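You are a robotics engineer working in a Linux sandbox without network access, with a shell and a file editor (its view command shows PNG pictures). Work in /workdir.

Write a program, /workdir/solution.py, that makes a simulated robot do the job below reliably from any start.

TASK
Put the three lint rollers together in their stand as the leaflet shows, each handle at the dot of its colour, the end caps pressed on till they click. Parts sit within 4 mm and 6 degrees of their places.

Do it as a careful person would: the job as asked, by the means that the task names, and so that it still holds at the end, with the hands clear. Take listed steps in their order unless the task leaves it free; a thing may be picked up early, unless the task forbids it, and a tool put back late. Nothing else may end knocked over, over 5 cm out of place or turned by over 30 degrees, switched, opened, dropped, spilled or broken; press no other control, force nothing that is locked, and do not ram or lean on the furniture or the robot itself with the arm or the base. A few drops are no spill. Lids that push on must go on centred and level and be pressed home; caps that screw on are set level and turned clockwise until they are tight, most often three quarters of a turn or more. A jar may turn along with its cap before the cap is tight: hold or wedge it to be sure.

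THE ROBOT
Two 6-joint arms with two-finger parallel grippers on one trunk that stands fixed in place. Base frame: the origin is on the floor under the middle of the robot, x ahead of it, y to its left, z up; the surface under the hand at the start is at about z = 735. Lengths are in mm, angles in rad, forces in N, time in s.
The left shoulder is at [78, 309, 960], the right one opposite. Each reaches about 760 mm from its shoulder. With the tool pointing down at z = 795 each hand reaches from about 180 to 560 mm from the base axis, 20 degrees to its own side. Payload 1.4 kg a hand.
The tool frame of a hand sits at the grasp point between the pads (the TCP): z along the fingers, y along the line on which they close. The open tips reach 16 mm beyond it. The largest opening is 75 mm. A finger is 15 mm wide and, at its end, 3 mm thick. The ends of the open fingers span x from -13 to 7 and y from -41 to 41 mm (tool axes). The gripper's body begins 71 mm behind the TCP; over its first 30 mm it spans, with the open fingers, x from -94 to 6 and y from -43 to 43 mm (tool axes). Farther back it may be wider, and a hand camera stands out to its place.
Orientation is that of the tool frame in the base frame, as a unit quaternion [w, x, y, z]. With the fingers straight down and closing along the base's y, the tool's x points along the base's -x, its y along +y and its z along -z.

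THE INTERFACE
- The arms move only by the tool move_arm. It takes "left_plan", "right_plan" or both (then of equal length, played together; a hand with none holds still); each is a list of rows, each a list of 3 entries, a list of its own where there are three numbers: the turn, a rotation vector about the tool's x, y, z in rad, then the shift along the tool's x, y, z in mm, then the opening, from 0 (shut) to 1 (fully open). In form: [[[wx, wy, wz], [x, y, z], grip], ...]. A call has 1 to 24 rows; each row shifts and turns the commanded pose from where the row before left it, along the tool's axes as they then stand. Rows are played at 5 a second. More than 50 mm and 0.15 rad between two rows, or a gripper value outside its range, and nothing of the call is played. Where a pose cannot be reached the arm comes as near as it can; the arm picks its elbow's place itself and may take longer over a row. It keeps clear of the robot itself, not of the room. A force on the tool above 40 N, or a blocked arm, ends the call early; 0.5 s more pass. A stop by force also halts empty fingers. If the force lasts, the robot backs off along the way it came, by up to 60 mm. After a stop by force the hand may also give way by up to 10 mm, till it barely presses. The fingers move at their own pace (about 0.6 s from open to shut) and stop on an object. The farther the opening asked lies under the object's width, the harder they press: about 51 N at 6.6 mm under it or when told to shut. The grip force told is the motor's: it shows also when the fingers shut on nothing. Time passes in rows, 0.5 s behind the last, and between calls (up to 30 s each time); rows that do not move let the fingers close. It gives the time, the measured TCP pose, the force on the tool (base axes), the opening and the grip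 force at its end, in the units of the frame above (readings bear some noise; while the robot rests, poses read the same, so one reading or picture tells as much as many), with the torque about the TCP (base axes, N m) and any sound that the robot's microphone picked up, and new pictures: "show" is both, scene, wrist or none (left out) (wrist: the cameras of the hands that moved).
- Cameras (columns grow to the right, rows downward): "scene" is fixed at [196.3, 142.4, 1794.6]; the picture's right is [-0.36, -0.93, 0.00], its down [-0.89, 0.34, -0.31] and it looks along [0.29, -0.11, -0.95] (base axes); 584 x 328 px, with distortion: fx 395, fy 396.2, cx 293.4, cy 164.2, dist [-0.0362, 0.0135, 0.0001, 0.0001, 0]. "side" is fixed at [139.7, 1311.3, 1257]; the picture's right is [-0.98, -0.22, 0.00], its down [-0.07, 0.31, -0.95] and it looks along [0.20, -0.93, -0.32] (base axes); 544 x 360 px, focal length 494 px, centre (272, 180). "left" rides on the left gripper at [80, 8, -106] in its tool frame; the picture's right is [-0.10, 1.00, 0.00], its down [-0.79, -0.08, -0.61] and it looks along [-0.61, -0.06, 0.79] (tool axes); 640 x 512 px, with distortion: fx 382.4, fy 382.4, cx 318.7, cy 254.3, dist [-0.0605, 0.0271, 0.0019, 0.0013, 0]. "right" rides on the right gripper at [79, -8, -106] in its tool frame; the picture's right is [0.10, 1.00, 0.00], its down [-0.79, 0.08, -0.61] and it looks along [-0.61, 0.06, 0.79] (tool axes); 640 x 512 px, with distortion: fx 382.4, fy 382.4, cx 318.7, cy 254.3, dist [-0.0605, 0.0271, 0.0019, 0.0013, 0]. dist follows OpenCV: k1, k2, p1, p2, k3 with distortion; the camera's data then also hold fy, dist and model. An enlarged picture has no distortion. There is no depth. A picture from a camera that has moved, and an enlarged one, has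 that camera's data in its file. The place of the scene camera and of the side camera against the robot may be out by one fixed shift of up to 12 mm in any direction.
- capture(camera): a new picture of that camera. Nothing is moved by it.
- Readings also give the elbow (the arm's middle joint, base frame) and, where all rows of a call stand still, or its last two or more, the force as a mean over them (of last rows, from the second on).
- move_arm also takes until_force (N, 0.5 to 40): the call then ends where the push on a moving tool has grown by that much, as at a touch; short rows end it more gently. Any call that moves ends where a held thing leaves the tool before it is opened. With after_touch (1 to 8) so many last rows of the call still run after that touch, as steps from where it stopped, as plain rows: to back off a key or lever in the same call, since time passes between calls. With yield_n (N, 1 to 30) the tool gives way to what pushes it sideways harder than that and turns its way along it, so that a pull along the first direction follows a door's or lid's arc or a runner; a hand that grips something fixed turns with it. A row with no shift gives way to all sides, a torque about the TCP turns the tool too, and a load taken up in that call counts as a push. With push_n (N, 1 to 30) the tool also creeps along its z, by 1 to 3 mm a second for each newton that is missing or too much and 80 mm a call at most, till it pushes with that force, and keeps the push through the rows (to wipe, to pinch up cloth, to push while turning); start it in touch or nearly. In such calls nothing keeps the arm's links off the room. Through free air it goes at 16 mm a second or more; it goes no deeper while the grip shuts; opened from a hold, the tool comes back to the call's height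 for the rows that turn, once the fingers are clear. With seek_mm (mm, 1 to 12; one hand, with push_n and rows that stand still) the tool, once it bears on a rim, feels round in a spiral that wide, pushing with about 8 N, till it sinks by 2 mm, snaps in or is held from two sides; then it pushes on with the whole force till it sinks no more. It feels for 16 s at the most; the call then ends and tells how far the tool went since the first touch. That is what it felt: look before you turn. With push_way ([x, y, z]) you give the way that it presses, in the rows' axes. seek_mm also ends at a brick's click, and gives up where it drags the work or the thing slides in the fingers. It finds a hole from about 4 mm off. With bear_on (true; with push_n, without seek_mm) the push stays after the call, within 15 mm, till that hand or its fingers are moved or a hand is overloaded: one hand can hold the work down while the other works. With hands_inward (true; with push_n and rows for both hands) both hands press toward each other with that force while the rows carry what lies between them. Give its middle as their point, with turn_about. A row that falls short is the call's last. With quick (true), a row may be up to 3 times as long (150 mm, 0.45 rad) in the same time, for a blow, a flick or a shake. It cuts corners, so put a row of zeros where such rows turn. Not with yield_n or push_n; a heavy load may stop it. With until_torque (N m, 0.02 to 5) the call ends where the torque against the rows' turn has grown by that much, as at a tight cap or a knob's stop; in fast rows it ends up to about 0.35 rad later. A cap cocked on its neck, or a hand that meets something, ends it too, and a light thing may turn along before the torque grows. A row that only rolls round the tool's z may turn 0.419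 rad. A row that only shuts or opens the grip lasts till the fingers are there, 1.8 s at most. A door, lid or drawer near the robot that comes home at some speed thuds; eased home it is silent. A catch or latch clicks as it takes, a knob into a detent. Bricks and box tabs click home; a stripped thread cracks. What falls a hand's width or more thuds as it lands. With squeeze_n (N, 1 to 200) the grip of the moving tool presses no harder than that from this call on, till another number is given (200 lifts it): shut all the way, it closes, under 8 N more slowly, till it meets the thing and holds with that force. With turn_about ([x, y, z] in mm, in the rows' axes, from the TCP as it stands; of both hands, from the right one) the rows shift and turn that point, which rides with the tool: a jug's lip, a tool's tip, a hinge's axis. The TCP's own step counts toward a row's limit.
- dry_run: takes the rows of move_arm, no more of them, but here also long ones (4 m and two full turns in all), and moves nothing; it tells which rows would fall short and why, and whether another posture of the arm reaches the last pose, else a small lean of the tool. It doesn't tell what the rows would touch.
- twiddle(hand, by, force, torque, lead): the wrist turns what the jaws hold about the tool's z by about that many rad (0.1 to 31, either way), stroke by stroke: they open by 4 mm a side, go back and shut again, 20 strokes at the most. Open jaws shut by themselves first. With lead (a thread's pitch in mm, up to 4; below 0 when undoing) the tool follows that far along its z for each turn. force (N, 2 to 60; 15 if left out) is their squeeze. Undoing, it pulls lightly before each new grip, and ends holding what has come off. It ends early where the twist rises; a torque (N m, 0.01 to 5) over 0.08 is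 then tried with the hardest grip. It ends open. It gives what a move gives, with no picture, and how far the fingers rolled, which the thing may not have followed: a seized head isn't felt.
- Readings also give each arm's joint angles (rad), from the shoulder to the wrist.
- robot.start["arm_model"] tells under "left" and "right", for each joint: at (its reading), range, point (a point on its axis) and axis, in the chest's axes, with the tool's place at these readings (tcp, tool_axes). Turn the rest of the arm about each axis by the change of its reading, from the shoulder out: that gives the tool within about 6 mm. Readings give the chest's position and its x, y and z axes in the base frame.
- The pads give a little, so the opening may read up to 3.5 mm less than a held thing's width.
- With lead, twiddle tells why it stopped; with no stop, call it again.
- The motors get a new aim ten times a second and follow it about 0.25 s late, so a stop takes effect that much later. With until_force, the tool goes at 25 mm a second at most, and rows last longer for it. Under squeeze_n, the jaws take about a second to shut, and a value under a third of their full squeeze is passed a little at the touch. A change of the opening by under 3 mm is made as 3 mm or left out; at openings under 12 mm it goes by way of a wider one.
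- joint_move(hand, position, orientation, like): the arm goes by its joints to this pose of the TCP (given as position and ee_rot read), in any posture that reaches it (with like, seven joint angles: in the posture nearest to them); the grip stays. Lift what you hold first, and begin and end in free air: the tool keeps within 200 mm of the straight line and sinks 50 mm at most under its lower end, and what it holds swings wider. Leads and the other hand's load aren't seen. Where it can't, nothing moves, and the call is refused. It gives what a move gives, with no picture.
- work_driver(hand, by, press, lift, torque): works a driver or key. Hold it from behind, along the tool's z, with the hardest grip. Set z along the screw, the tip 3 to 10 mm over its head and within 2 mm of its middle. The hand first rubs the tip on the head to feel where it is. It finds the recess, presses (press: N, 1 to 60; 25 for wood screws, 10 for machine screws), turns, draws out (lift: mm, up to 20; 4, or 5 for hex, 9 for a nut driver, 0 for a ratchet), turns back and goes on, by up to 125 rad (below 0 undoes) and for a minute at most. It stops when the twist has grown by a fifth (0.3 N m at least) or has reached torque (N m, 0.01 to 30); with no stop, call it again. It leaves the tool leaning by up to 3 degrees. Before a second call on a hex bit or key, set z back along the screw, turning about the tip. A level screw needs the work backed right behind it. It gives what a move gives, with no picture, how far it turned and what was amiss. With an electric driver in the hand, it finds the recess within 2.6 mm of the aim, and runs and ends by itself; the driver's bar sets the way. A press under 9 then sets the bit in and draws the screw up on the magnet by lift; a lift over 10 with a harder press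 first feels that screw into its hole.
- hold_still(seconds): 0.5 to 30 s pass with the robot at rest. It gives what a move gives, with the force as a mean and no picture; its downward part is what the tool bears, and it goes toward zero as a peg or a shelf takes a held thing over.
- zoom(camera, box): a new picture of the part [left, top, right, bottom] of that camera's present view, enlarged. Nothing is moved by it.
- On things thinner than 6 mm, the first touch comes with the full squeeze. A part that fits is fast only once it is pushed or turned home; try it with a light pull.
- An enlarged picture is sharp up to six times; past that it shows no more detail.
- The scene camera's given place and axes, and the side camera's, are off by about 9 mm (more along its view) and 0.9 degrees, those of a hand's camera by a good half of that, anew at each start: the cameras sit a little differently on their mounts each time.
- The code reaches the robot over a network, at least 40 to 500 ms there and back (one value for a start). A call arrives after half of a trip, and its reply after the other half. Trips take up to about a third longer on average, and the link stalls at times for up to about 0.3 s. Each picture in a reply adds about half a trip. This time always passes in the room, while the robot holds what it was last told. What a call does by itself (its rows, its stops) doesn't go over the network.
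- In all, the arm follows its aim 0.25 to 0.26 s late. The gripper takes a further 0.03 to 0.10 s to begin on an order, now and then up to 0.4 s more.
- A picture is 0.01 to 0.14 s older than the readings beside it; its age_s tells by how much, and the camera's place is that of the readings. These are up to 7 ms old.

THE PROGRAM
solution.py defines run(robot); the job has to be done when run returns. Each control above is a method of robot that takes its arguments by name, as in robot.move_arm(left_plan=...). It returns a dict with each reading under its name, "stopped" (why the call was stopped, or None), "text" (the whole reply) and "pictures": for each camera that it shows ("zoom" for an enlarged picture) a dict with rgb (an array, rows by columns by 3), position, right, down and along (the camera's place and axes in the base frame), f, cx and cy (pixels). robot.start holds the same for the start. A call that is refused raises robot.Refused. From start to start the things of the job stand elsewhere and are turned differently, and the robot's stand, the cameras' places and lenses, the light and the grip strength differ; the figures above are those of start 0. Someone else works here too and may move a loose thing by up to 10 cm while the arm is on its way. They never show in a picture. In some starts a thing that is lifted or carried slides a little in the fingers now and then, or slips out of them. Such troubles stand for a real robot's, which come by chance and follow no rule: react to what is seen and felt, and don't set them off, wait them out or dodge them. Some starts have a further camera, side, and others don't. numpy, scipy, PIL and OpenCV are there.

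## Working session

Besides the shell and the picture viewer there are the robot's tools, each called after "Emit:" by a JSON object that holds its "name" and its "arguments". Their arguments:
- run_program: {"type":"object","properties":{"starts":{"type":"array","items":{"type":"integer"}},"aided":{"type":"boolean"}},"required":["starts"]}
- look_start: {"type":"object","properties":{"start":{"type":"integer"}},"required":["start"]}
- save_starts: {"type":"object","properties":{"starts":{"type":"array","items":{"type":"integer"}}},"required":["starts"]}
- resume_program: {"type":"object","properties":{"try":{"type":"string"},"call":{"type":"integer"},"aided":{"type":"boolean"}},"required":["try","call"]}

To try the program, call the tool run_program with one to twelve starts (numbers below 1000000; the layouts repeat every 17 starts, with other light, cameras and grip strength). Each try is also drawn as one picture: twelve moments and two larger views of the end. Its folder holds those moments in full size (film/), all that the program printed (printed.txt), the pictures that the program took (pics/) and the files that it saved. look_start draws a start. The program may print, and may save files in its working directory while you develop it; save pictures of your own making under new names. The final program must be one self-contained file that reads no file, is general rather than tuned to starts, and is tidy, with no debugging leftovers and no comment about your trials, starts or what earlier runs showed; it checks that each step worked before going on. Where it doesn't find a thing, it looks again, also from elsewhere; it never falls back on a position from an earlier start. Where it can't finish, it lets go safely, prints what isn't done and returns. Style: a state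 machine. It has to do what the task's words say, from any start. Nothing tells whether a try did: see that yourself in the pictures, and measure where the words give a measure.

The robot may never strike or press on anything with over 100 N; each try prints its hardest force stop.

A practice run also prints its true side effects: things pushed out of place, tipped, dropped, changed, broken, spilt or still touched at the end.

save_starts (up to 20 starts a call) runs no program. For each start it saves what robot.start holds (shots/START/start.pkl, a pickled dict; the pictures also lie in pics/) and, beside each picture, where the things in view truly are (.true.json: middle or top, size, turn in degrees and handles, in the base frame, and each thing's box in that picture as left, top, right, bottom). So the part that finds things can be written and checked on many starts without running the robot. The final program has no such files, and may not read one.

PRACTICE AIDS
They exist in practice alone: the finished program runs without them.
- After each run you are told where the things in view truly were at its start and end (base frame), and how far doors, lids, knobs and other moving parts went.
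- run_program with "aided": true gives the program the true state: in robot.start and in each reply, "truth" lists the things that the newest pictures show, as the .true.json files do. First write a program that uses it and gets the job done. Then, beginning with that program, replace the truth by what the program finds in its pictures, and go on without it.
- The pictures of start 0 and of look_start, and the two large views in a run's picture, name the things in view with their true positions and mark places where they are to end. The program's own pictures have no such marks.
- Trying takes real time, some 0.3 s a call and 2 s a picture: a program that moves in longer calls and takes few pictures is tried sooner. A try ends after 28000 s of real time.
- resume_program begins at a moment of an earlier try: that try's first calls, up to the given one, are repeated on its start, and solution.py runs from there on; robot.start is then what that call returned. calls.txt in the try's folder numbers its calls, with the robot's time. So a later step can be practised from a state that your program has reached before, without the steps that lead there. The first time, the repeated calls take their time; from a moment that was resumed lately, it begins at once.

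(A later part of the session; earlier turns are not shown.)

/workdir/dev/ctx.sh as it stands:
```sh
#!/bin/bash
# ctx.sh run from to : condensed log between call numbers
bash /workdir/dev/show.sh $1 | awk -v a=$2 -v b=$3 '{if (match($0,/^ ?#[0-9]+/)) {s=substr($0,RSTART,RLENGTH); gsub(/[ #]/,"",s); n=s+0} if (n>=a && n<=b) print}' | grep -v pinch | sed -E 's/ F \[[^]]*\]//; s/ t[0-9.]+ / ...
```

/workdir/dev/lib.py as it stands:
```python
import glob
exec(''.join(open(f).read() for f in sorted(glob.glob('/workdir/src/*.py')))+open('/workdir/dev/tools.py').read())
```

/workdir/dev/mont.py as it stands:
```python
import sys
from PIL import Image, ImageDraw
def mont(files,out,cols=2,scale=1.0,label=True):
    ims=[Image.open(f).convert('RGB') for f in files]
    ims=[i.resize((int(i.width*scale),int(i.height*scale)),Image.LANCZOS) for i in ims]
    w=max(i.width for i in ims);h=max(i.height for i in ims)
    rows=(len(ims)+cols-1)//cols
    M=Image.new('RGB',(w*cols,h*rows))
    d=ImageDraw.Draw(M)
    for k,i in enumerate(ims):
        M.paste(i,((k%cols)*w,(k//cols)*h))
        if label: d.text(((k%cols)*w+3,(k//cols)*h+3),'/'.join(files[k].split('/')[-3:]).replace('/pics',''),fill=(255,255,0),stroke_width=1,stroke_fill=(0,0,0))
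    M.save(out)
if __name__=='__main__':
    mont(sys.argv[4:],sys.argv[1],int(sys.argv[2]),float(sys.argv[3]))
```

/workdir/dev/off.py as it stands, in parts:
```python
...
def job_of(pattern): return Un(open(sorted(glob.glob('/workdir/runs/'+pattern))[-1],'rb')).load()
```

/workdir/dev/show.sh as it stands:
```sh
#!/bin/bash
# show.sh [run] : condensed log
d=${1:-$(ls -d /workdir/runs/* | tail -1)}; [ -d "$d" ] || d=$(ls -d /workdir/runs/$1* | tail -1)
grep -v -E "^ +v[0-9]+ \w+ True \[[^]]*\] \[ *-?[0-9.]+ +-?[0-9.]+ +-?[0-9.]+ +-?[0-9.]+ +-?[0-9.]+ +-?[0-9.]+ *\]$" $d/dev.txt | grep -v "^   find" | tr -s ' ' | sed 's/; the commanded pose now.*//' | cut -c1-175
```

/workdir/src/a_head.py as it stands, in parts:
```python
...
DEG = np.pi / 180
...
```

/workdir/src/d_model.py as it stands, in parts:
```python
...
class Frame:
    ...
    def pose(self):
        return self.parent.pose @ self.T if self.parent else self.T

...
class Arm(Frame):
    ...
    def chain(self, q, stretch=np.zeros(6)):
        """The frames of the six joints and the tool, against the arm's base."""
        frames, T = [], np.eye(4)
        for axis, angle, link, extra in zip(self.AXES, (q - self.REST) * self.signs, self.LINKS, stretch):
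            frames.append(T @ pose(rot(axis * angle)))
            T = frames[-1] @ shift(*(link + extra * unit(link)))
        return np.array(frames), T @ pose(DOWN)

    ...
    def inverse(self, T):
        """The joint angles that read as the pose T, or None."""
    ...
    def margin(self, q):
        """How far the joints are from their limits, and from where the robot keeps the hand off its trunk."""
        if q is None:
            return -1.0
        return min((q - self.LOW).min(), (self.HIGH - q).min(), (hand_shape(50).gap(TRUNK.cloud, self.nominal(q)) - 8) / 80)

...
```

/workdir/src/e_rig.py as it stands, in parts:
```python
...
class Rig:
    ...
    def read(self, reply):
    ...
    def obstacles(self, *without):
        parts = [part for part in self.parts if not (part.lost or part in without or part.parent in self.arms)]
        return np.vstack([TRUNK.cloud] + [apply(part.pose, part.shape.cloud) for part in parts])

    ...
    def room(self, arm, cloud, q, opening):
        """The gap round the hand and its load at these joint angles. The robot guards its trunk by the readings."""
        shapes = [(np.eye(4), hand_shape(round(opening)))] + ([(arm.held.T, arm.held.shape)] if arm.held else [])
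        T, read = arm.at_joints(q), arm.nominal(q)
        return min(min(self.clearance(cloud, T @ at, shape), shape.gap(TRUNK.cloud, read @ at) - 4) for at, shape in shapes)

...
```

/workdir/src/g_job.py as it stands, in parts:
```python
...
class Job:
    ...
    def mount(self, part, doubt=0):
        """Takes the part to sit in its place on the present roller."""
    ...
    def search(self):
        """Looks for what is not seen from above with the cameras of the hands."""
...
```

```bash
cd /workdir && cat > tmp/t5.py <<'E'
import glob,re,sys
for d in sorted(glob.glob('runs/037_*')+glob.glob('runs/04*')):
    L=open(d+'/dev.txt').read().split('\n')
    for i,l in enumerate(L):
        if 'RAISE_HANDLE' in l:
            p=L[i-1].split('pinch')[-1]
            nxt=[x for x in L[i+1:i+8]]
            res='SLIP' if any('slipped' in x for x in nxt[:5]) else 'ok'
            m=re.search(r' p(\d+) .*in hand (\[[^]]*\]).*true (\[[^]]*\])',l)
            st=[x for x in L[i+1:i+14] if ' watch' in x]
            a=re.search(r'in hand (\[[^]]*\]) a(\d+)',st[0]).group(0) if st and res=='ok' else ''
            why=' '.join(x.strip()[:70] for x in nxt[:3] if 'move_arm' in x)
            print(d[5:],res,p,'p'+m.group(1) if m else '',m.group(2) if m else '',a,why)
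E
python3 tmp/t5.py | tr -s ' '; cat dev/plans.py dev/off.py
```

```text
037_start0 ok 7.70 7.80 [2.3, 1.8, 2.2, 1.7] in hand [18.8 0.4 22.9] a57 
037_start0 ok 7.70 7.80 [1.3, 1.7, 1.9, 1.6] in hand [20.5 0. 22.7] a47 
037_start0 ok 7.40 7.60 [1.8, 2.4, 1.6, 2.2] in hand [15.7 -0.3 29.5] a50 
037_start16 ok 7.70 7.70 [1.4, 2.1, 2.1, 2.0] in hand [20. 0.1 23. ] a52 
037_start16 ok 7.70 8.00 [0.9, 1.1, 1.5, 1.8] in hand [20.8 0.1 22.6] a50 
037_start19 ok 7.85 7.70 [2.0, 1.8, 1.9, 1.6] in hand [20.2 0. 24.3] a56 
037_start19 ok 7.85 7.70 [2.4, 2.3, 2.7, 2.7] 
037_start19 ok 8.00 7.70 [1.2, 1.8, 1.6, 1.7] in hand [21.3 0.1 22.7] a53 
037_start19 ok 7.70 7.70 [2.0, 2.6, 2.4, 3.0] in hand [23.1 -0.1 33.5] a51 
037_start22 ok 8.00 7.80 [2.2, 2.1, 2.0, 1.4] in hand [19.8 0. 23.4] a47 
037_start22 ok 7.40 7.80 [2.0, 1.4, 2.2, 1.7] 
037_start22 SLIP 7.55 7.80 [1.9, 2.4, 2.5, 1.6] 
037_start22 ok 7.40 7.70 [2.2, 1.8, 1.9, 2.1] in hand [20.2 -0.1 25.3] a53 
037_start22 ok 7.40 7.70 [2.3, 2.0, 1.9, 2.3] in hand [21.1 -0. 24.9] a53 
037_start24 ok 8.15 7.80 [2.3, 1.9, 2.4, 2.5] in hand [20.9 0.1 23.5] a55 
037_start24 ok 8.00 7.80 [2.6, 1.8, 3.0, 2.1] in hand [21.2 -0.1 23.2] a54 
037_start24 ok 8.15 7.60 [2.9, 2.5, 2.4, 2.4] in hand [19.4 -0.1 24.7] a55 
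037_start28 ok 8.15 7.80 [2.5, 2.6, 2.5, 2.2] 
037_start28 ok 8.15 7.80 [2.0, 1.7, 1.9, 1.5] in hand [22.2 -0.1 26.1] a54 
037_start28 ok 8.00 7.80 [1.4, 0.9, 1.0, 0.8] in hand [19.7 -0.1 32.2] a53 
037_start28 ok 8.15 7.70 [2.4, 2.2, 2.4, 1.9] 
037_start28 ok 8.15 7.70 [1.8, 1.3, 2.3, 1.9] 
037_start28 ok 8.15 7.80 [2.0, 1.2, 1.5, 1.5] in hand [19.1 0. 24.7] a51 
040_start0 ok 7.70 7.80 [2.4, 2.1, 2.7, 3.0] p15 [21.1 0.1 4.5] in hand [19.8 0.2 23.1] a44 
040_start0 ok 7.40 7.80 [1.8, 1.5, 1.6, 1.7] p23 [23.1 -0.2 2.7] in hand [20.5 0. 25.3] a43 
040_start0 SLIP 7.55 7.60 [2.4, 2.5, 2.8, 2.5] p22 [22.3 0.1 0.8] 
040_start0 SLIP 7.40 7.80 [1.3, 2.0, 1.7, 1.2] p7 [24.6 -0.1 6.3] 
040_start0 ok 7.55 7.60 [2.1, 2.0, 2.4, 2.4] p1 [24.3 -0.1 10.1] in hand [18.8 -0. 26.3] a47 
040_start20 ok 7.70 7.80 [1.6, 1.8, 0.9, 1.4] p21 [21.1 -0.1 3. ] in hand [18.1 0. 25.5] a45 
040_start20 ok 7.40 7.80 [2.7, 2.8, 2.4, 3.1] p18 [17.7 0.4 4.8] in hand [19.6 -0.5 16. ] a51 
040_start20 ok 7.40 7.70 [2.1, 2.4, 2.0, 2.1] p16 [23. -0.1 3.2] in hand [18.7 -0.1 26.8] a45 
040_start21 ok 7.85 7.70 [2.6, 2.7, 2.3, 2.3] p8 [22.9 -0.2 7.1] in hand [18.4 0.1 23.3] a43 
040_start21 ok 7.55 7.70 [3.0, 2.8, 2.6, 2.9] p22 [22.5 -0.3 0.3] in hand [21.7 0.1 22.6] a46 
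040_start21 ok 7.40 7.70 [1.9, 1.6, 1.5, 2.0] p21 [20. 0.1 2.3] in hand [19.4 0.2 23.3] a44 
040_start23 ok 7.85 7.80 [2.8, 2.5, 2.3, 2.6] p1 [23.4 -0.1 10.4] in hand [18.5 0.1 24.8] a43 
040_start23 ok 7.55 7.70 [3.2, 2.2, 2.6, 2.9] p14 [21.8 -0. 4.6] in hand [19.8 0.3 24.5] a44 
040_start23 SLIP 7.25 7.70 [1.6, 1.7, 1.5, 2.1] p14 [21.9 -0.3 6.7] 
040_start23 SLIP 7.55 7.80 [2.3, 2.4, 1.9, 2.4] p5 [32.3 0.5 8.3] #259 move_arm stopped in row 8 (left hand): the held thing left the to
040_start23 ok 7.55 7.70 [2.5, 1.7, 1.9, 1.9] p8 [23.5 -0.2 7.6] in hand [20.7 0.2 23.4] a44 
040_start25 ok 7.70 8.00 [1.4, 1.5, 2.7, 1.8] p15 [22.3 0.1 3.8] in hand [18.8 -0.1 25.4] a45 
040_start25 ok 7.85 7.60 [2.9, 2.6, 2.5, 2.6] p30 [22.3 -0. -1.4] in hand [22.1 0.2 29.5] a46 
040_start25 ok 7.40 7.60 [3.0, 2.8, 2.6, 3.3] p30 [20.7 0. -1.2] in hand [23.5 -1.3 16.3] a73 
040_start26 ok 7.25 7.80 [2.5, 2.0, 2.7, 2.2] p3 [24.3 0.4 11.6] in hand [ 7.9 0.6 17.2] a63 
040_start26 SLIP 7.25 7.70 [2.0, 2.1, 1.7, 2.5] p15 [20.9 0. 5.3] 
040_start26 SLIP 7.25 7.70 [1.5, 2.2, 2.2, 1.6] p15 [23.1 0.3 5. ] 
040_start26 ok 7.40 7.80 [2.9, 2.5, 2.2, 2.7] p0 [23.1 -0. 10.3] in hand [17.3 0.1 26.3] a44 
040_start27 ok 7.55 7.80 [1.7, 2.2, 1.5, 2.0] p22 [20.6 0.1 1.5] in hand [19.5 0.3 23.6] a44 
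040_start27 ok 7.40 7.80 [1.7, 1.4, 1.4, 1.8] p14 [21.5 0. 3.7] in hand [18.5 0.4 29. ] a47 
040_start27 ok 7.25 7.80 [1.7, 1.9, 1.6, 2.0] p22 [21.2 0.2 1.5] in hand [18.8 0.7 29.5] a47 
040_start29 ok 7.55 7.90 [1.9, 2.2, 2.4, 2.3] p0 [23. -0.2 9.6] in hand [18.7 0. 25.6] a45 
040_start29 SLIP 7.40 7.90 [1.6, 1.3, 1.2, 1.8] p14 [21.6 0.3 4.9] 
040_start29 ok 7.55 7.60 [1.7, 2.1, 1.8, 2.0] p14 [22.6 -0.1 5.5] in hand [18.1 -0.1 27.3] a45 
040_start29 ok 7.40 7.60 [2.4, 1.8, 1.8, 1.8] p14 [24.4 -0. 4.7] in hand [18.5 -0. 26.8] a44 
# offline: plan every part of every layout from the true poses, in order
exec(open('/workdir/dev/off.py').read())
def true_job(s):
    class R: Refused=KeyError
    r=R();r.start=pickle.load(open(f'/workdir/shots/{s}/start.pkl','rb'));job=Job(r);rig=job.rig;seen={}
    for f in glob.glob(f'/workdir/shots/{s}/pics/*.true.json'):
        for t in json.load(open(f))['things']: seen[(t['name'],tuple(t['centre']))]=t
    other=[]
    for t in seen.values():
        k,T=true_pose(t)
        if 'lint roller leaflet' in t['name']: k,T='leaflet',pose(rot((t['yaw']+90)*DEG*UP),[*t['centre'][:2],735])
        if k is None:
            if 'leaflet' not in t['name']: other.append(box(*[np.linspace(c-e/2,c+e/2,4) for c,e in zip(t['centre'],np.minimum(t['size'],60))]))
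            continue
        p=[p for p in rig.parts if p.kind==k and p.lost][0];p.T=T;p.lost=False
        if k!='leaflet': rig.sightings.append(p.middle)
    rig.clutter=np.vstack(other+[np.zeros((0,3))]);return job
def chain(job,part,limit=5):
    txt=''
    for n in range(limit):
        pl=job.planner();p=pl.plan()
        if p.arm is None: return txt+'NONE'+str(part.middle[:2].astype(int)),False
        txt+=f'{p.arm.name[0]}{p.merit:.0f}/p{np.degrees(np.arctan2(-p.grasp[2,0],-p.grasp[2,2])):.0f}'
        if p.rest is None and part.upright: return txt,True
        if p.rest is None:
            _,h,q=pl.raising(p.arm,p.grasp,part.pose,.1);T=p.arm.at_joints(q[-1])@h;part.T=resting(part.shape,T[:3,:3],T[:2,3]);txt+='^%.0f'%pitch_of(inv(h))
        else:
            rest=p.rest;axis=UP*np.round(rest[2,2]) if abs(rest[2,2])>0.5 else rest[:3,2]*(1,1,abs(rest[2,2])<0.12)
            txt+='>' if abs(rest[2,2]-part.pose[2,2])<.1 else f'/t{np.degrees(np.arccos(min(1,rest[2,2]))):.0f}>'
            part.T=resting(part.shape,turn_onto(rest[:3,2],axis)@rest[:3,:3],apply(rest,part.shape.centre)[:2])
    return txt+'LOOP',False
def layout(s,drop=None,rng=None):
    job=true_job(s);rig=job.rig;out=[];t=time.time()
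    for step,kind in enumerate(STEPS):
        parts=sorted([p for p in job.loose(kind) if not p.lost],key=lambda p:np.linalg.norm(p.middle-job.stand.middle))
        for k,part in enumerate(parts):
            if len(job.rollers[k])!=step: continue
            job.part,job.socket=part,k
            if drop is None: out.append(chain(job,part)[0])
            elif kind==drop and k==s%3:
                home=part.middle[:2]
                for n in range(4):
                    tilt,roll,_=RESTS[kind][0 if kind=='handle' else 1 if n%4 or kind!='cap' else 2]
                    while True:
                        spot=home+rng.random()*(job.stand.middle[:2]-home)+rng.normal(0,70,2)
                        part.T=resting(part.shape,rot(rng.uniform(0,6.3)*UP)@rot([0,tilt*DEG,0])@rot(roll*DEG*UP),spot)
                        if part.shape.gap(rig.obstacles(part),part.T)>1 and spot[0]>170: break
                    out.append(chain(job,part)[0]+' |')
            part.T=job.place(KINDS[kind].seat);job.rollers[k].append(part)
    print(s,f'{time.time()-t:.0f}s',' '.join(out),flush=True)
if __name__=='__main__':
    drop=sys.argv[1] if sys.argv[1] in STEPS else None
    for s in map(int,sys.argv[1+bool(drop):]): layout(s,drop,np.random.default_rng(s))
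exec(open('/workdir/dev/lib.py').read())
def say(*a): print(*a)
def watch(*a): pass
class Un(pickle.Unpickler):
    def persistent_load(s,i): return None if i=='spy' else SHAPES[i[1:]] if i[0]=='S' else globals()[i[1:]]
    def find_class(s,m,n): return globals()[n] if n in('Plan','Job','Rig','Filter','Frame','Arm','Part','View') else super().find_class(m,n)
def job_of(pattern): return Un(open(sorted(glob.glob('/workdir/runs/'+pattern))[-1],'rb')).load()
```

```bash
cd /workdir && cat dev/slides.py; python3 dev/slides.py 040 | cut -c1-200 | head -50; bash dev/ctx.sh 040_start26 40 130 | grep -v "^ v0 " | head -50
```

```text
import sys,glob,re,numpy as np
for d in sorted(sum([glob.glob(f'/workdir/runs/{p}*') for p in sys.argv[1:]],[])):
    last=None;out=[]
    for l in open(d+'/dev.txt'):
        m=re.match(r'#(\d+) t\S+ +(\w+) (\w+)? ?[lr] .*in hand \[(.*?)\] a(\S+)',l)
        if not m:
            if re.match(r'#\d+ t\S+ (FETCH|CHECK)',l): last=None
            if 'left the tool' in l and 'TROUBLE' in l: out.append('DROP')
            continue
        v=np.r_[np.array(m[4].split(),float),float(m[5])]
        if last is not None and last[1]!='RAISE_HANDLE' and (np.linalg.norm((v-last[0])[:3])>2.5 or abs(v[3]-last[0][3])>4): out.append(f'#{m[1]} {last[1]}>{m[2]} {m[3] or ""} {np.round(v-last[0]).astype(int)}')
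        last=(v,m[2])
    print(d.split('/')[-1],' | '.join(out))
040_start0 #272 STAND_HANDLE>watch  [0 0 2 7] | #295 BRING>INSERT handle0 [ 2  0 -2 -1] | #521 INSERT>watch  [ 2  0 -2 -3]
040_start20 #70 STAND_HANDLE>watch  [0 0 3 5] | #161 STAND_HANDLE>watch  [ 4 -1 -4 11] | #163 watch>watch  [16  2 -5 18] | #186 STAND_HANDLE>watch  [ 5 -1  4 11] | #188 watch>watch  [-5 -3  3  1] | #1
040_start21 #138 STAND_HANDLE>watch  [ 0  0 -1  6]
040_start23 #300 STAND_HANDLE>watch  [ 3  1 -1  4] | #316 LIFT>BRING handle2 [-2  0  4  0]
040_start25 #52 STAND_HANDLE>watch  [-1  0  3  5] | #134 STAND_HANDLE>watch  [1 0 5 6] | #216 STAND_HANDLE>watch  [ 3 -1 -7 33] | #218 watch>watch  [2 1 1 0]
040_start26 #172 STAND_HANDLE>watch  [-10   0  -8  23] | #176 watch>watch  [-2  0 -2  0] | #350 STAND_HANDLE>watch  [0 0 3 4]
040_start27 #122 STAND_HANDLE>watch  [-1  0  7  7] | #194 STAND_HANDLE>watch  [-1  0  7  7] | #270 LIFT>BRING spool1 [-3  0  2  5] | #273 BRING>INSERT spool1 [-3  0  2  6] | #282 watch>watch  [ 7  1 -
040_start29 #55 STAND_HANDLE>watch  [1 0 3 5] | #171 STAND_HANDLE>watch  [0 0 4 5]
#42 LIFT handle2 l [379. 391. 754.] p20 o 7.00 g 53.60 | in hand [-0.2 0. 9.9] a70 tilt 89.9 true [ 7.5 6.6 -0. ]
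#44 SET_DOWN handle2 l [381. 392. 788.] p20 o 7.00 g 53.80 | in hand [-0.1 -0. 9.8] a70 tilt 89.4 true [ 8.1 6.2 -1.7]
#47 STAND_HANDLE handle2 l [317. 20. 904.] p69 o 7.00 g 54.30 | in hand [-0.1 -0. 9.8] a70 tilt 0.5 true [ 1.6 10.1 -4.1]
#49 watch l [315. 23. 902.] p69 o 7.00 g 54.30 | in hand [0.1 0. 9.5] a69 tilt 0.4 true [ 3.7 7.2 -1.1]
#49 RELEASE handle2 l [315. 23. 902.] p69 o 7.00 g 54.30 | in hand [0.1 0. 9.5] a69 tilt 0.4 true [ 3.7 7.2 -1.1]
#50 watch l [314. 23. 879.] p69 o 7.00 g 53.40 | in hand [0.1 0. 9.5] a69 tilt 0.2 true [ 5.3 7.3 -0.2]
#53 CHOOSE handle2 l [305. 79. 900.] p69 o 24.00 g 0.10 
 plan handle2 [315. 14. 820.] 47.74 left pitch 15 yaw -63 cpu 1.64
#53 FETCH handle2 l [305. 79. 900.] p69 o 24.00 g 0.10 
 settle True 0 [-0.2 2. -1.7] -> [-0.2 2. -1.7]
#61 LIFT handle2 l [313. 20. 871.] p15 o 6.90 g 54.00 | in hand [-6.9 -0. -2.3] a15 tilt 0.1 true [6. 7.4 0. ]
#63 BRING handle2 l [314. 19. 905.] p14 o 6.90 g 54.20 | in hand [-6.6 0.2 -3. ] a14 tilt 0.2 true [ 6.5 6.8 -0.8]
#69 INSERT handle2 l [408. 127. 947.] p14 o 6.90 g 54.10 | in hand [-6.6 0.2 -3. ] a14 tilt 0.5 off [-1. 1.7] h76.4 true [ 7.3 5.6 -0.4]
 settle True 1 [ 0.7 -0.7 8.4] -> [ 3.9 -1.9 8.8]
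#74 watch l [412. 123. 921.] p14 o 6.90 g 53.90 | in hand [-6.6 0.2 -3.1] a14 tilt 0.2 off [ 3.9 -1.9] h50.8 true [ 7.2 5.1 -0.9]
#75 watch l [412. 123. 905.] p13 o 6.90 g 53.80 | in hand [-6.6 0.2 -3.1] a14 tilt 1.9 off [-0.5 0.1] h34.8 true [7.1 5.3 0.2]
#75 SEAT handle2 l [412. 123. 905.] p13 o 6.90 g 53.80 | in hand [-6.6 0.2 -3.1] a14 tilt 1.9 off [-0.5 0.1] h34.8 true [7.1 5.3 0.2]
#76 watch l [407. 125. 879.] p15 o 6.90 g 53.70 | in hand [-6.6 0.2 -3.1] a14 tilt 0.3 off [-0.5 -0.1] h8.6 true [ 7. 6.1 -0.7]
#78 CHECK handle2 l [393. 126. 937.] p14 o 23.90 g 0.10 
 sits -0.79
#81 CHOOSE handle2 l [350. 206. 995.] p20 o 23.90 g 0.00 
 plan handle0 [353. 445. 744.] 45.27 left pitch -10 yaw -1 cpu 0.08
#81 FETCH handle0 l [350. 206. 995.] p20 o 23.90 g 0.00 
 v89 handle0 False [8 0.10 u0.00 s12] [30 0.51 u0.08 s15] [21.1 0. 0.6 0. -1. -0. ]
!!!! TROUBLE a handle is not where it was
#89 RECOVER handle0 l [436. 440. 775.] p11 o 27.90 g 0.00 
#90 SURVEY handle0 l [446. 443. 825.] p11 o 27.90 g 0.10 
#109 CHOOSE handle0 l [ 187. 549. 1000.] p11 o 27.90 g 0.00 
 plan handle1 [374. 506. 744.] 32.45 left pitch -0 yaw -2 cpu 0.08
#109 FETCH handle1 l [ 187. 549. 1000.] p11 o 27.90 g 0.00 
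 settle True 3 [-3. -2. 1.1] -> [ 0.1 -0.6 -0.1]
 v122 handle1 True [55 0.69 u0.46 s3] [68 0.96 u0.83 s5] [ 0.3 -0.4 -9.7 0.2 -0. -0. ]
 settle True 2 [ 9.9 -1.2 0.7] -> [0. 0.1 0.7]
 v125 handle1 True [62 0.78 u0.16 s1] [66 0.90 u0.71 s4] [ 0.4 0. -8.9 0.2 -0.2 -0. ]
 settle True 1 [ 9. -0.2 1.1] -> [-0.3 -0.2 -0.7]
 v127 handle1 True [60 0.76 u0.51 s6] [59 0.81 u0.51 s3] [-0.3 0.1 -8.5 0.1 0.1 -0. ]
```

```bash
cd /workdir && ls runs/040_start26/v0{08,11,12,17}*.jpg; python3 dev/mont.py tmp/m.jpg 3 0.75 runs/040_start26/v0084.jpg runs/040_start26/v0087.jpg runs/040_start26/v0089.jpg runs/040_start26/v0117.jpg runs/040_start26/v0122.jpg runs/040_start26/v0127.jpg runs/040_start26/v0171.jpg runs/040_start25/v0215.jpg
```

```text
runs/040_start26/v0081.jpg
runs/040_start26/v0084.jpg
runs/040_start26/v0087.jpg
runs/040_start26/v0089.jpg
runs/040_start26/v0112.jpg
runs/040_start26/v0115.jpg
runs/040_start26/v0117.jpg
runs/040_start26/v0122.jpg
runs/040_start26/v0125.jpg
runs/040_start26/v0127.jpg
runs/040_start26/v0171.jpg
```

View /workdir/tmp/m.jpg

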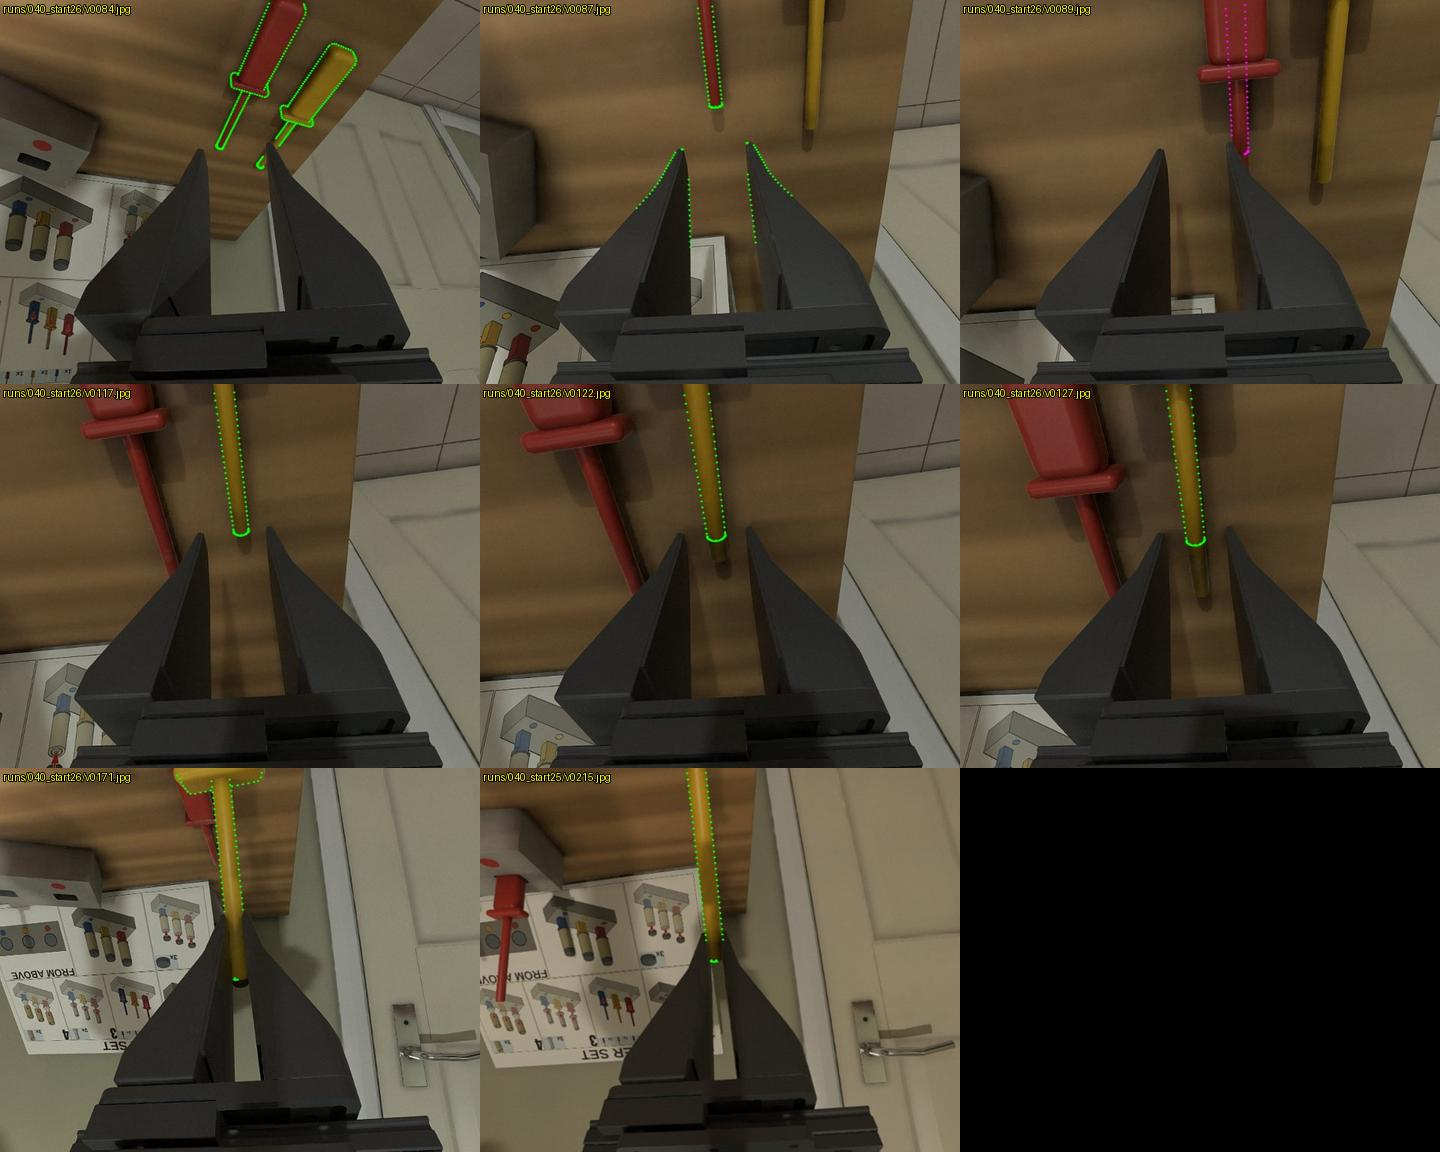

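```bash
cd /workdir && bash dev/show.sh 040_start23 | grep -v "^ v0 " | grep -B16 -A14 "cap has slipped" | sed -E 's/ F \[[^]]*\]//; s/ t[0-9.]+ / /' | cut -c1-150;  bash dev/show.sh 040_start25 | grep -v "^ v0 " | grep -B5 -A2 "TROUBLE" | sed -E 's/ F \[[^]]*\]//; s/ t[0-9.]+ / /' | cut -c1-150
```

```text
#482 BRING refill2 l [270. 177. 819.] p23 o 35.90 g 13.10 | in hand [-2.2 0.3 -0.3] a22 tilt 0.9
#485 INSERT refill2 l [487. 219. 985.] p22 o 35.90 g 13.30 | in hand [-2.2 0.3 -0.3] a22 tilt 0.7 off [ 0.8 -3.6] h194.7
 settle True 2 [-0.2 -0.7 10.3] -> [ 1.6 -0.5 10.3]
#491 watch l [488. 222. 960.] p22 o 35.90 g 13.70 | in hand [-2.2 0.3 -0.3] a22 tilt 0.3 off [ 1.6 -0.5] h170.3
#492 watch l [488. 222. 942.] p20 o 35.90 g 13.30 | in hand [-2.2 0.3 -0.3] a22 tilt 2.3 off [-0.5 0.3] h151.6
#492 SEAT refill2 l [488. 222. 942.] p20 o 35.90 g 13.30 | in hand [-2.2 0.3 -0.3] a22 tilt 2.3 off [-0.5 0.3] h151.6
#493 watch l [489. 222. 875.] p22 o 36.70 g 12.60 | in hand [-2.2 0.3 -0.3] a22 tilt 0.1 off [ 2.1 -0.3] h84.7
#495 CHECK refill2 l [473. 236. 930.] p22 o 53.80 g 0.00 
 v498 handle0 True [40 0.73 u0.42 s0] [47 0.85 u0.65 s2] [-0.4 -0. 0.1 -0.1 0.2 2. ]
 sits 1.59
#498 CHOOSE refill2 l [ 382. 283. 1002.] p21 o 53.80 g 0.10 
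 plan cap0 [357. 259. 742.] 38.36 left pitch 15 yaw 7 cpu 1.96
#498 FETCH cap0 l [ 382. 283. 1002.] p21 o 53.80 g 0.10 
 settle True 2 [-0.9 -1.2 3.1] -> [ 1.1 -0.2 0.4]
#508 LIFT cap0 l [354. 259. 754.] p15 o 34.40 g 34.90 | in hand [ 0.2 0. 11.2] a15 tilt 0.2
 #509 move_arm stopped in row 5 (left hand): the held thing left the tool; the commanded pose is now the measured one | stopped in row 5 (left hand): 
!!!! TROUBLE the cap has slipped out of the fingers
#509 RECOVER cap0 l [357. 259. 791.] p15 o 15.50 g 0.00 | in hand [ 0.2 0. 11.2] a15 tilt 0.2
#510 SURVEY cap0 l [345. 259. 841.] p15 o 0.00 g 44.80 
#525 CHOOSE cap0 l [ 184. 563. 1006.] p15 o 0.00 g 44.70 
 plan cap2 [289. 68. 741.] 38.91 left pitch 22 yaw -75 cpu 1.75
#525 FETCH cap2 l [ 184. 563. 1006.] p15 o 0.00 g 44.70 
 settle True 1 [-0. 0.6 3.9] -> [ 0.6 0.1 -0.5]
#534 LIFT cap2 l [289. 73. 753.] p22 o 34.60 g 37.30 | in hand [-1.3 -0. 10.7] a22 tilt 0.3
#536 BRING cap2 l [289. 72. 788.] p22 o 34.60 g 36.90 | in hand [-1.4 -0. 11.3] a22 tilt 0.4
 v539 handle0 False [24 0.60 u0.34 s3] [22 0.55 u0.30 s2] [-1.4 -1.1 -0.5 -0.1 -0.1 0.2]
 v539 refill1 True [112 0.85 u0.40 s3] [113 0.86 u0.37 s2] [-1.6 -0.2 -0. 0. 0.2 1. ]
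 v539 handle2 True [39 0.75 u0.36 s1] [39 0.75 u0.21 s1] [ 0.1 -0.6 0.3 -0.2 -0. 0.3]
 v539 handle1 True [24 0.80 u0.55 s1] [22 0.73 u0.45 s1] [ 0. -0.1 -0. 0. -0. 2.1]
#539 INSERT cap2 l [455. 358. 963.] p22 o 34.60 g 37.10 | in hand [-1.3 -0. 11.2] a22 tilt 0.2 off [-0.9 -3.9] h201.7
 v541 handle2 True [39 0.72 u0.39 s1] [41 0.75 u0.26 s2] [ 0.1 0.2 0. -0. 0.1 3.1]
#211 RAISE_HANDLE handle2 l [568. 409. 753.] p30 o 7.60 g 3.30 | in hand [20.7 0. -1.2] a120 tilt 90.2 true [-12.1 12.6 0.1]
#214 STAND_HANDLE handle2 l [379. 415. 919.] p40 o 6.80 g 52.30 | in hand [20.7 -0.1 23.3] a40 tilt 0.5 true [-47.3 9.8 11.8]
 v215 handle2 True [58 0.78 u0.00 s29] [60 0.88 u0.70 s18] [-0.4 69.1 16.3 25.2 0.4 -0.2]
#216 watch l [379. 415. 920.] p40 o 6.80 g 52.30 | in hand [23.5 -1.3 16.3] a73 tilt 32.9 true [-11.4 9. -0.8]
#218 watch l [333. 420. 909.] p72 o 6.80 g 52.00 | in hand [25.7 -0.6 17.6] a73 tilt 1.9 true [-11.9 8.4 2.3]
!!!! TROUBLE a pose is out of the left arm's reach
#218 RECOVER handle2 l [333. 420. 909.] p72 o 6.80 g 52.00 | in hand [25.7 -0.6 17.6] a73 tilt 1.9 true [-11.9 8.4 2.3]
#219 SURVEY handle2 l [333. 421. 933.] p72 o 6.80 g 51.80 | in hand [25.7 -0.6 17.6] a73 tilt 1.7 true [-11.4 8. 1.4]
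--
#547 FETCH cap1 l [416. 140. 989.] p20 o 51.70 g 0.00 
 v552 cap1 True [84 0.98 u0.91 s20] [84 0.98 u0.90 s1] [-2.6 -1. 0.2 -0.1 0.2 -0.5]
 settle False 10 [-0. -0.4 4.8] -> [ 0.3 -1. 2.7]
#565 LIFT cap1 l [ 292. -248. 755.] p39 o 35.00 g 38.70 | in hand [ 1.9 0. 12.9] a39 tilt 0.1
#567 BRING cap1 l [ 289. -242. 773.] p37 o 35.00 g 38.50 | in hand [ 1.9 -0. 12.8] a38 tilt 1.8
!!!! TROUBLE no free way for the left arm
#568 RECOVER cap1 l [ 288. -241. 772.] p37 o 35.00 g 38.60 | in hand [ 1.9 -0. 12.8] a38 tilt 2.1
#569 SURVEY cap1 l [ 283. -232. 776.] p35 o 35.00 g 38.40 | in hand [ 1.9 -0. 12.8] a38 tilt 4.7
!!!! TROUBLE no free way for the left arm
#570 RECOVER cap1 l [ 283. -232. 776.] p35 o 35.00 g 38.60 | in hand [ 1.9 -0. 12.8] a38 tilt 4.7
#571 SURVEY cap1 l [ 279. -223. 780.] p33 o 35.00 g 38.70 | in hand [ 1.9 -0. 12.8] a38 tilt 7.2
```

```bash
cd /workdir && cat src/d_model.py | sed -n 60,228p
```

```text
    def observe(self, a, b, T, info, slope=np.zeros(6)):
        """Takes in that b lies at T in a, with this information matrix."""
        done = np.zeros(len(self.P))
        for _ in range(3):
            guess, H = self.between(a, b)
            PH = self.P @ H.T
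            gain = PH @ np.linalg.inv(np.eye(6) + info @ H @ PH)
            step = gain @ (slope - info @ (untwist(inv(T) @ guess) - H @ done)) - done
            for frame in self.frames:
                frame.correct(step[frame.at])
            done += step
        self.P -= gain @ info @ PH.T
        self.P = (self.P + self.P.T) / 2


class Arm(Frame):
    """The tool's frame. The joints: base yaw, shoulder, elbow, wrist pitch, wrist yaw, roll."""

    LOW = np.array([-2.58, -1.535, 0.4, -1.535, 0.035, -2.059])
    HIGH = np.array([3.02, 2.059, 3.054, 1.535, 3.106, 2.059])
    REST = np.array([0, 0, 90, 90, 90, 0]) * DEG
    AXES = np.eye(3)[[2, 1, 1, 1, 0, 2]]
    LINKS = np.array([(20, 0, 0), (0, 0, 264), (245, 0, 60), (0, 0, -74), (0, 0, 0), (-44, 0, -166.3)])
    LEADS = np.outer((1, -1), (0.27, 0.9, 0.55, 0.3, 0.35, 0.35)) * DEG
    light_gap = 7.7    # the opening to ask for so that the fingers barely hold a rod
    STIFFNESS = np.array([80, 80, 80, 12.5, 12.5, 12.5]) * 1000    # N mm per rad
    # Errors of each joint: jitter, offset, gain, backlash and sag; then of each link's length.
    ERRORS = np.r_[np.array([[0.04] * 6, [2, 2, 2, 3.5, 3, 3.5], [0.6] * 6, [0.12] * 6, [0.5] * 6]).ravel() * DEG,
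                   [1.0] * 6]

    def __init__(self, name, side):
        self.mount = shift(60, 300 * side, 960)
        super().__init__(np.eye(4), Frame(self.mount))
        self.name, self.side, self.signs = name, side, np.array([-side, 1, 1, 1, side, side], float)
        self.errors, self.play, self.q = np.zeros(36), np.zeros(6), None
        self.way = np.ones(6)
        self.leads = self.LEADS.copy()
        self.aim = self.bracket = self.camera = self.held = None
        self.calibrated = False
        self.grip, self.opening = 1.0, OPEN

    def chain(self, q, stretch=np.zeros(6)):
        """The frames of the six joints and the tool, against the arm's base."""
        frames, T = [], np.eye(4)
        for axis, angle, link, extra in zip(self.AXES, (q - self.REST) * self.signs, self.LINKS, stretch):
            frames.append(T @ pose(rot(axis * angle)))
            T = frames[-1] @ shift(*(link + extra * unit(link)))
        return np.array(frames), T @ pose(DOWN)

    def nominal(self, q):
        return self.mount @ self.chain(q)[1]

    def inverse(self, T):
        """The joint angles that read as the pose T, or None."""
        wrist = apply(inv(self.mount) @ T, (-44, 0, -166.3))
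        yaw = heading(wrist)
        R = rot(-yaw * UP) @ T[:3, :3]
        lean = np.arctan2(-R[0, 2], -R[2, 2])
        x, z = np.hypot(*wrist[:2]) + 74 * np.sin(lean) - 20, wrist[2] + 74 * np.cos(lean)
        fore = np.hypot(245, 60)
        cosine = (x * x + z * z - 264 ** 2 - fore ** 2) / (2 * 264 * fore)
        if abs(cosine) >= 1:
            return None
        bend = np.arccos(cosine)
        shoulder = np.arctan2(x, z) - np.arctan2(fore * np.sin(bend), 264 + fore * cosine)
        elbow = bend + np.arctan2(60, 245) - np.pi / 2
        R = rot([0, -lean, 0]) @ R @ DOWN
        angles = (yaw, shoulder, elbow, lean - shoulder - elbow,
                  np.arctan2(-R[1, 2], R[2, 2]), np.arctan2(-R[0, 1], R[0, 0]))
        return self.REST + self.signs * angles

    def actual(self, q):
        """Where the tool truly is against the base at these readings, and how that changes with the errors."""
        frames, T = self.chain(q)
        axes = np.einsum("nij,nj->ni", frames[:, :3, :3], self.AXES) * self.signs[:, None]
        sag = np.cross(axes, T[:3, 3] - frames[:, :3, 3])[:, 2] / 400
        causes = np.hstack([np.diag(cause) for cause in (np.ones(6), np.ones(6), q - self.REST, self.play, sag)])
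        frames, T = self.chain(q + causes @ self.errors[:30], self.errors[30:])
        axes = np.einsum("nij,nj->ni", frames[:, :3, :3], self.AXES) * self.signs[:, None]
        turns = np.hstack([np.cross(frames[:, :3, 3], axes), axes]).T
        stretches = np.hstack([np.einsum("nij,nj->ni", frames[:, :3, :3], unit(self.LINKS)), np.zeros((6, 3))]).T
        return T, adjoint(inv(T)) @ np.hstack([turns @ causes, stretches])

    def at_joints(self, q):
        return self.parent.T @ self.actual(q)[0]

    @property
    def lead(self):
        """How far the command has to run ahead of each joint, the way it last went."""
        return np.where(self.way > 0, *self.leads)

    def solve(self, T, rounds=3):
        """The readings at which the tool truly has the pose T, or None."""
        q = self.inverse(T)
        for _ in range(rounds):
            if q is not None:
                q = self.inverse(self.nominal(q) @ inv(self.at_joints(q)) @ T)
        return q

    def reach(self, T):
        q = self.solve(T)
        if self.margin(q) < 0.02:
            raise Trouble(f"a pose is out of the {self.name} arm's reach")
        return q

    def learn(self, before, driven):
        """Corrects the leads by how far from their command the joints that were driven, or crept, have come to rest."""
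        crept = ~driven & (np.abs(self.q - before) > 0.1 * DEG)
        self.way = np.where(crept, np.sign(self.q - before), self.way)
        error = np.clip(self.inverse(self.aim) - self.q - self.lead, -0.8 * DEG, 0.8 * DEG) * (driven | crept)
        self.leads += np.where(self.way == [[1], [-1]], 0.4, 0.25) * error
        self.leads = np.clip(self.leads, self.LEADS - 0.9 * DEG, self.LEADS + 0.9 * DEG)

    def levers(self, point):
        """How a point of the tool moves with each joint."""
        here = apply(self.pose, point)
        return np.array([apply(self.at_joints(self.q + d), point) - here for d in 1e-4 * np.eye(6)]).T * 1e4

    def steps(self, start, goal, step):
        """Poses on the way between two joint angles, at most step mm apart."""
        start, goal = np.clip([start, goal], self.LOW + 0.01, self.HIGH - 0.01)
        for count in itertools.count(1 + int(np.abs(goal - start).max() / 0.14)):
            poses = [self.nominal(q) for q in np.linspace(start, goal, count + 1)]
            rows = np.array([untwist(inv(a) @ b) for a, b in zip(poses, poses[1:])])
            if (np.linalg.norm(rows.reshape(-1, 2, 3), axis=2) < (step, min(step * 0.006, 0.14))).all():
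                return poses[1:]

    def margin(self, q):
        """How far the joints are from their limits, and from where the robot keeps the hand off its trunk."""
        if q is None:
            return -1.0
        return min((q - self.LOW).min(), (self.HIGH - q).min(), (hand_shape(50).gap(TRUNK.cloud, self.nominal(q)) - 8) / 80)

    def correct(self, d):
        self.errors += d
        self.T, self.J = self.actual(self.q)


class Part(Frame):
    """A thing on the table, in a hand, or in its place on the stand."""

    def __init__(self, kind, parent):
        super().__init__(np.eye(4), parent)
        self.kind, self.shape = kind, SHAPES[kind]
        self.lost, self.tints, self.failures = True, None, 0

    @property
    def middle(self):
        return apply(self.pose, self.shape.centre)

    @property
    def upright(self):
        return self.pose[2, 2] > 0.9

    def about(self, frame, mm, degrees):
        """The covariance of the part's twist for shifts and turns along the axes of this pose."""
        A = adjoint(inv(self.pose) @ frame)
        return A @ spread(mm, degrees) @ A.T

    def on_table(self, mm, degrees):
        return self.about(pose(p=self.middle), (mm, mm, 0.2), (0.2, 0.2, degrees))

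    def slack(self):
        """How it may have moved unseen."""
        if isinstance(self.parent, Arm):
            return self.about(self.parent.pose, (5, 1, 5), (2, 6, 2))
        if not isinstance(self.parent, Part):
            return self.on_table(5, 4)
        return spread((0.5, 0.5, 0.3), (0.3, 0.3, 2))
```

```bash
cd /workdir && bash dev/ctx.sh 040_start25 544 610 200 | grep -v "^ v0 " | head -40; sed -n '565,572p' runs/040_start25/calls.txt | cut -c1-260; ls runs/040_start25/film | head -20
```

```text
#544 CHECK cap0 l [460. 128. 971.] p37 o 51.70 g 0.00 
 sits -0.46
#547 CHOOSE cap0 l [416. 140. 989.] p20 o 51.70 g 0.00 
 plan cap1 [ 294. -253. 742.] 32.29 left pitch 38 yaw -97 cpu 0.98
#547 FETCH cap1 l [416. 140. 989.] p20 o 51.70 g 0.00 
 v552 cap1 True [84 0.98 u0.91 s20] [84 0.98 u0.90 s1] [-2.6 -1. 0.2 -0.1 0.2 -0.5]
 settle False 10 [-0. -0.4 4.8] -> [ 0.3 -1. 2.7]
#565 LIFT cap1 l [ 292. -248. 755.] p39 o 35.00 g 38.70 | in hand [ 1.9 0. 12.9] a39 tilt 0.1
#567 BRING cap1 l [ 289. -242. 773.] p37 o 35.00 g 38.50 | in hand [ 1.9 -0. 12.8] a38 tilt 1.8
!!!! TROUBLE no free way for the left arm
#568 RECOVER cap1 l [ 288. -241. 772.] p37 o 35.00 g 38.60 | in hand [ 1.9 -0. 12.8] a38 tilt 2.1
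#569 SURVEY cap1 l [ 283. -232. 776.] p35 o 35.00 g 38.40 | in hand [ 1.9 -0. 12.8] a38 tilt 4.7
!!!! TROUBLE no free way for the left arm
#570 RECOVER cap1 l [ 283. -232. 776.] p35 o 35.00 g 38.60 | in hand [ 1.9 -0. 12.8] a38 tilt 4.7
#571 SURVEY cap1 l [ 279. -223. 780.] p33 o 35.00 g 38.70 | in hand [ 1.9 -0. 12.8] a38 tilt 7.2
#592 CHOOSE cap1 l [ 188. 569. 1003.] p18 o 35.00 g 38.80 | in hand [ 1.9 -0. 12.8] a38 tilt 20.4
#592 PUT_BACK cap1 l [ 188. 569. 1003.] p18 o 35.00 g 38.80 | in hand [ 1.9 -0. 12.8] a38 tilt 20.4
#592 SET_DOWN cap1 l [ 188. 569. 1003.] p18 o 35.00 g 38.80 | in hand [ 1.9 -0. 12.8] a38 tilt 20.4
#596 RELEASE cap1 l [313. 14. 779.] p38 o 34.60 g 36.70 | in hand [ 1.7 -0.1 13.2] a39 tilt 2.2
#597 watch l [316. 11. 754.] p38 o 34.60 g 36.70 | in hand [ 1.7 -0.1 13.2] a39 tilt 1.0
#600 CHOOSE cap1 l [319. 47. 795.] p38 o 52.40 g 0.00 
 plan cap1 [315. 4. 741.] 37.08 left pitch 30 yaw -99 cpu 1.94
#600 FETCH cap1 l [319. 47. 795.] p38 o 52.40 g 0.00 
 settle True 5 [-9.3 10.2 2.1] -> [1. 0.5 0.7]
565 801.3 s move_arm
566 802.9 s move_arm
567 803.0 s capture
568 804.1 s joint_move
569 807.7 s move_arm
570 808.5 s joint_move
571 815.0 s move_arm
572 815.9 s joint_move
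00_0s.png
01_51s.png
02_76s.png
03_113s.png
04_158s.png
05_224s.png
06_279s.png
07_395s.png
08_546s.png
09_715s.png
10_793s.png
11_914s.png
```

```bash
cd /workdir && cat dev/lib.py | head -20; cat > tmp/t6.py <<'E'
exec(open('/workdir/dev/off.py').read())
for n in ('0567_bring','0568_recover','0569_survey','0571_survey'):
    job=job_of(f'040_start25/job{n}.pkl');a=job.arm;rig=job.rig
    print(n,np.round(a.q,3),'aim',np.round((a.inverse(a.aim)-a.q)/DEG,2),'margin',round(a.margin(a.q),3),'leads',np.round(a.leads/DEG,2).tolist(), 'room',rig.room(a,rig.obstacles(),a.q,35),rig.room(a,rig.clutter,a.q,35))
    print(np.round([(a.mount@F)[:3,3] for F in a.chain(a.q)[0]]).tolist(), np.round(rig.arms[1].pose[:3,3]))
E
python3 tmp/t6.py
```

```text
import glob
exec(''.join(open(f).read() for f in sorted(glob.glob('/workdir/src/*.py')))+open('/workdir/dev/tools.py').read())
0567_bring [ 1.07  1.15  0.94  0.58  1.21 -0.53] aim [ 0.16 -1.37 -0.47  0.67  0.35  0.06] margin 0.525 leads [[0.2, 1.12, 0.32, 0.63, 0.37, 0.11], [-0.05, -0.0, 0.07, 0.1, -0.05, 0.09]] room 17.35838845586136 -3.1587809412590104
[[60.0, 300.0, 960.0], [70.0, 282.0, 960.0], [185.0, 71.0, 1068.0], [300.0, -142.0, 998.0], [316.0, -171.0, 932.0], [316.0, -171.0, 932.0]] [ 167. -577. 1013.]
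0568_recover [ 1.07  1.15  0.94  0.58  1.21 -0.53] aim [ 0.08 -0.04  0.01  0.03  0.19  0.05] margin 0.525 leads [[0.2, 1.12, 0.32, 0.63, 0.37, 0.11], [-0.05, -0.0, 0.07, 0.1, -0.05, 0.09]] room 16.31302794612691 -3.3170595552198847
[[60.0, 300.0, 960.0], [70.0, 282.0, 960.0], [185.0, 71.0, 1068.0], [300.0, -142.0, 998.0], [316.0, -171.0, 932.0], [316.0, -171.0, 932.0]] [ 167. -577. 1013.]
0569_survey [ 1.07  1.14  0.94  0.65  1.21 -0.53] aim [ 0.18 -1.56 -0.97  0.61  0.36  0.18] margin 0.525 leads [[0.2, 1.12, 0.32, 0.63, 0.37, 0.11], [-0.05, -0.0, 0.07, 0.1, -0.05, 0.09]] room 19.04268423389385 -4.768847333305871
[[60.0, 300.0, 960.0], [70.0, 282.0, 960.0], [184.0, 72.0, 1071.0], [300.0, -142.0, 1005.0], [315.0, -168.0, 938.0], [315.0, -168.0, 938.0]] [ 167. -577. 1013.]
0571_survey [ 1.07  1.13  0.92  0.72  1.21 -0.53] aim [ 0.15 -1.66 -0.78  0.54  0.25  0.18] margin 0.523 leads [[0.2, 1.12, 0.32, 0.63, 0.37, 0.11], [-0.05, -0.0, 0.07, 0.1, -0.05, 0.09]] room 22.21565670218797 -3.8993774646235977
[[60.0, 300.0, 960.0], [70.0, 282.0, 960.0], [183.0, 73.0, 1073.0], [300.0, -143.0, 1013.0], [313.0, -166.0, 944.0], [313.0, -166.0, 944.0]] [ 167. -577. 1013.]
```

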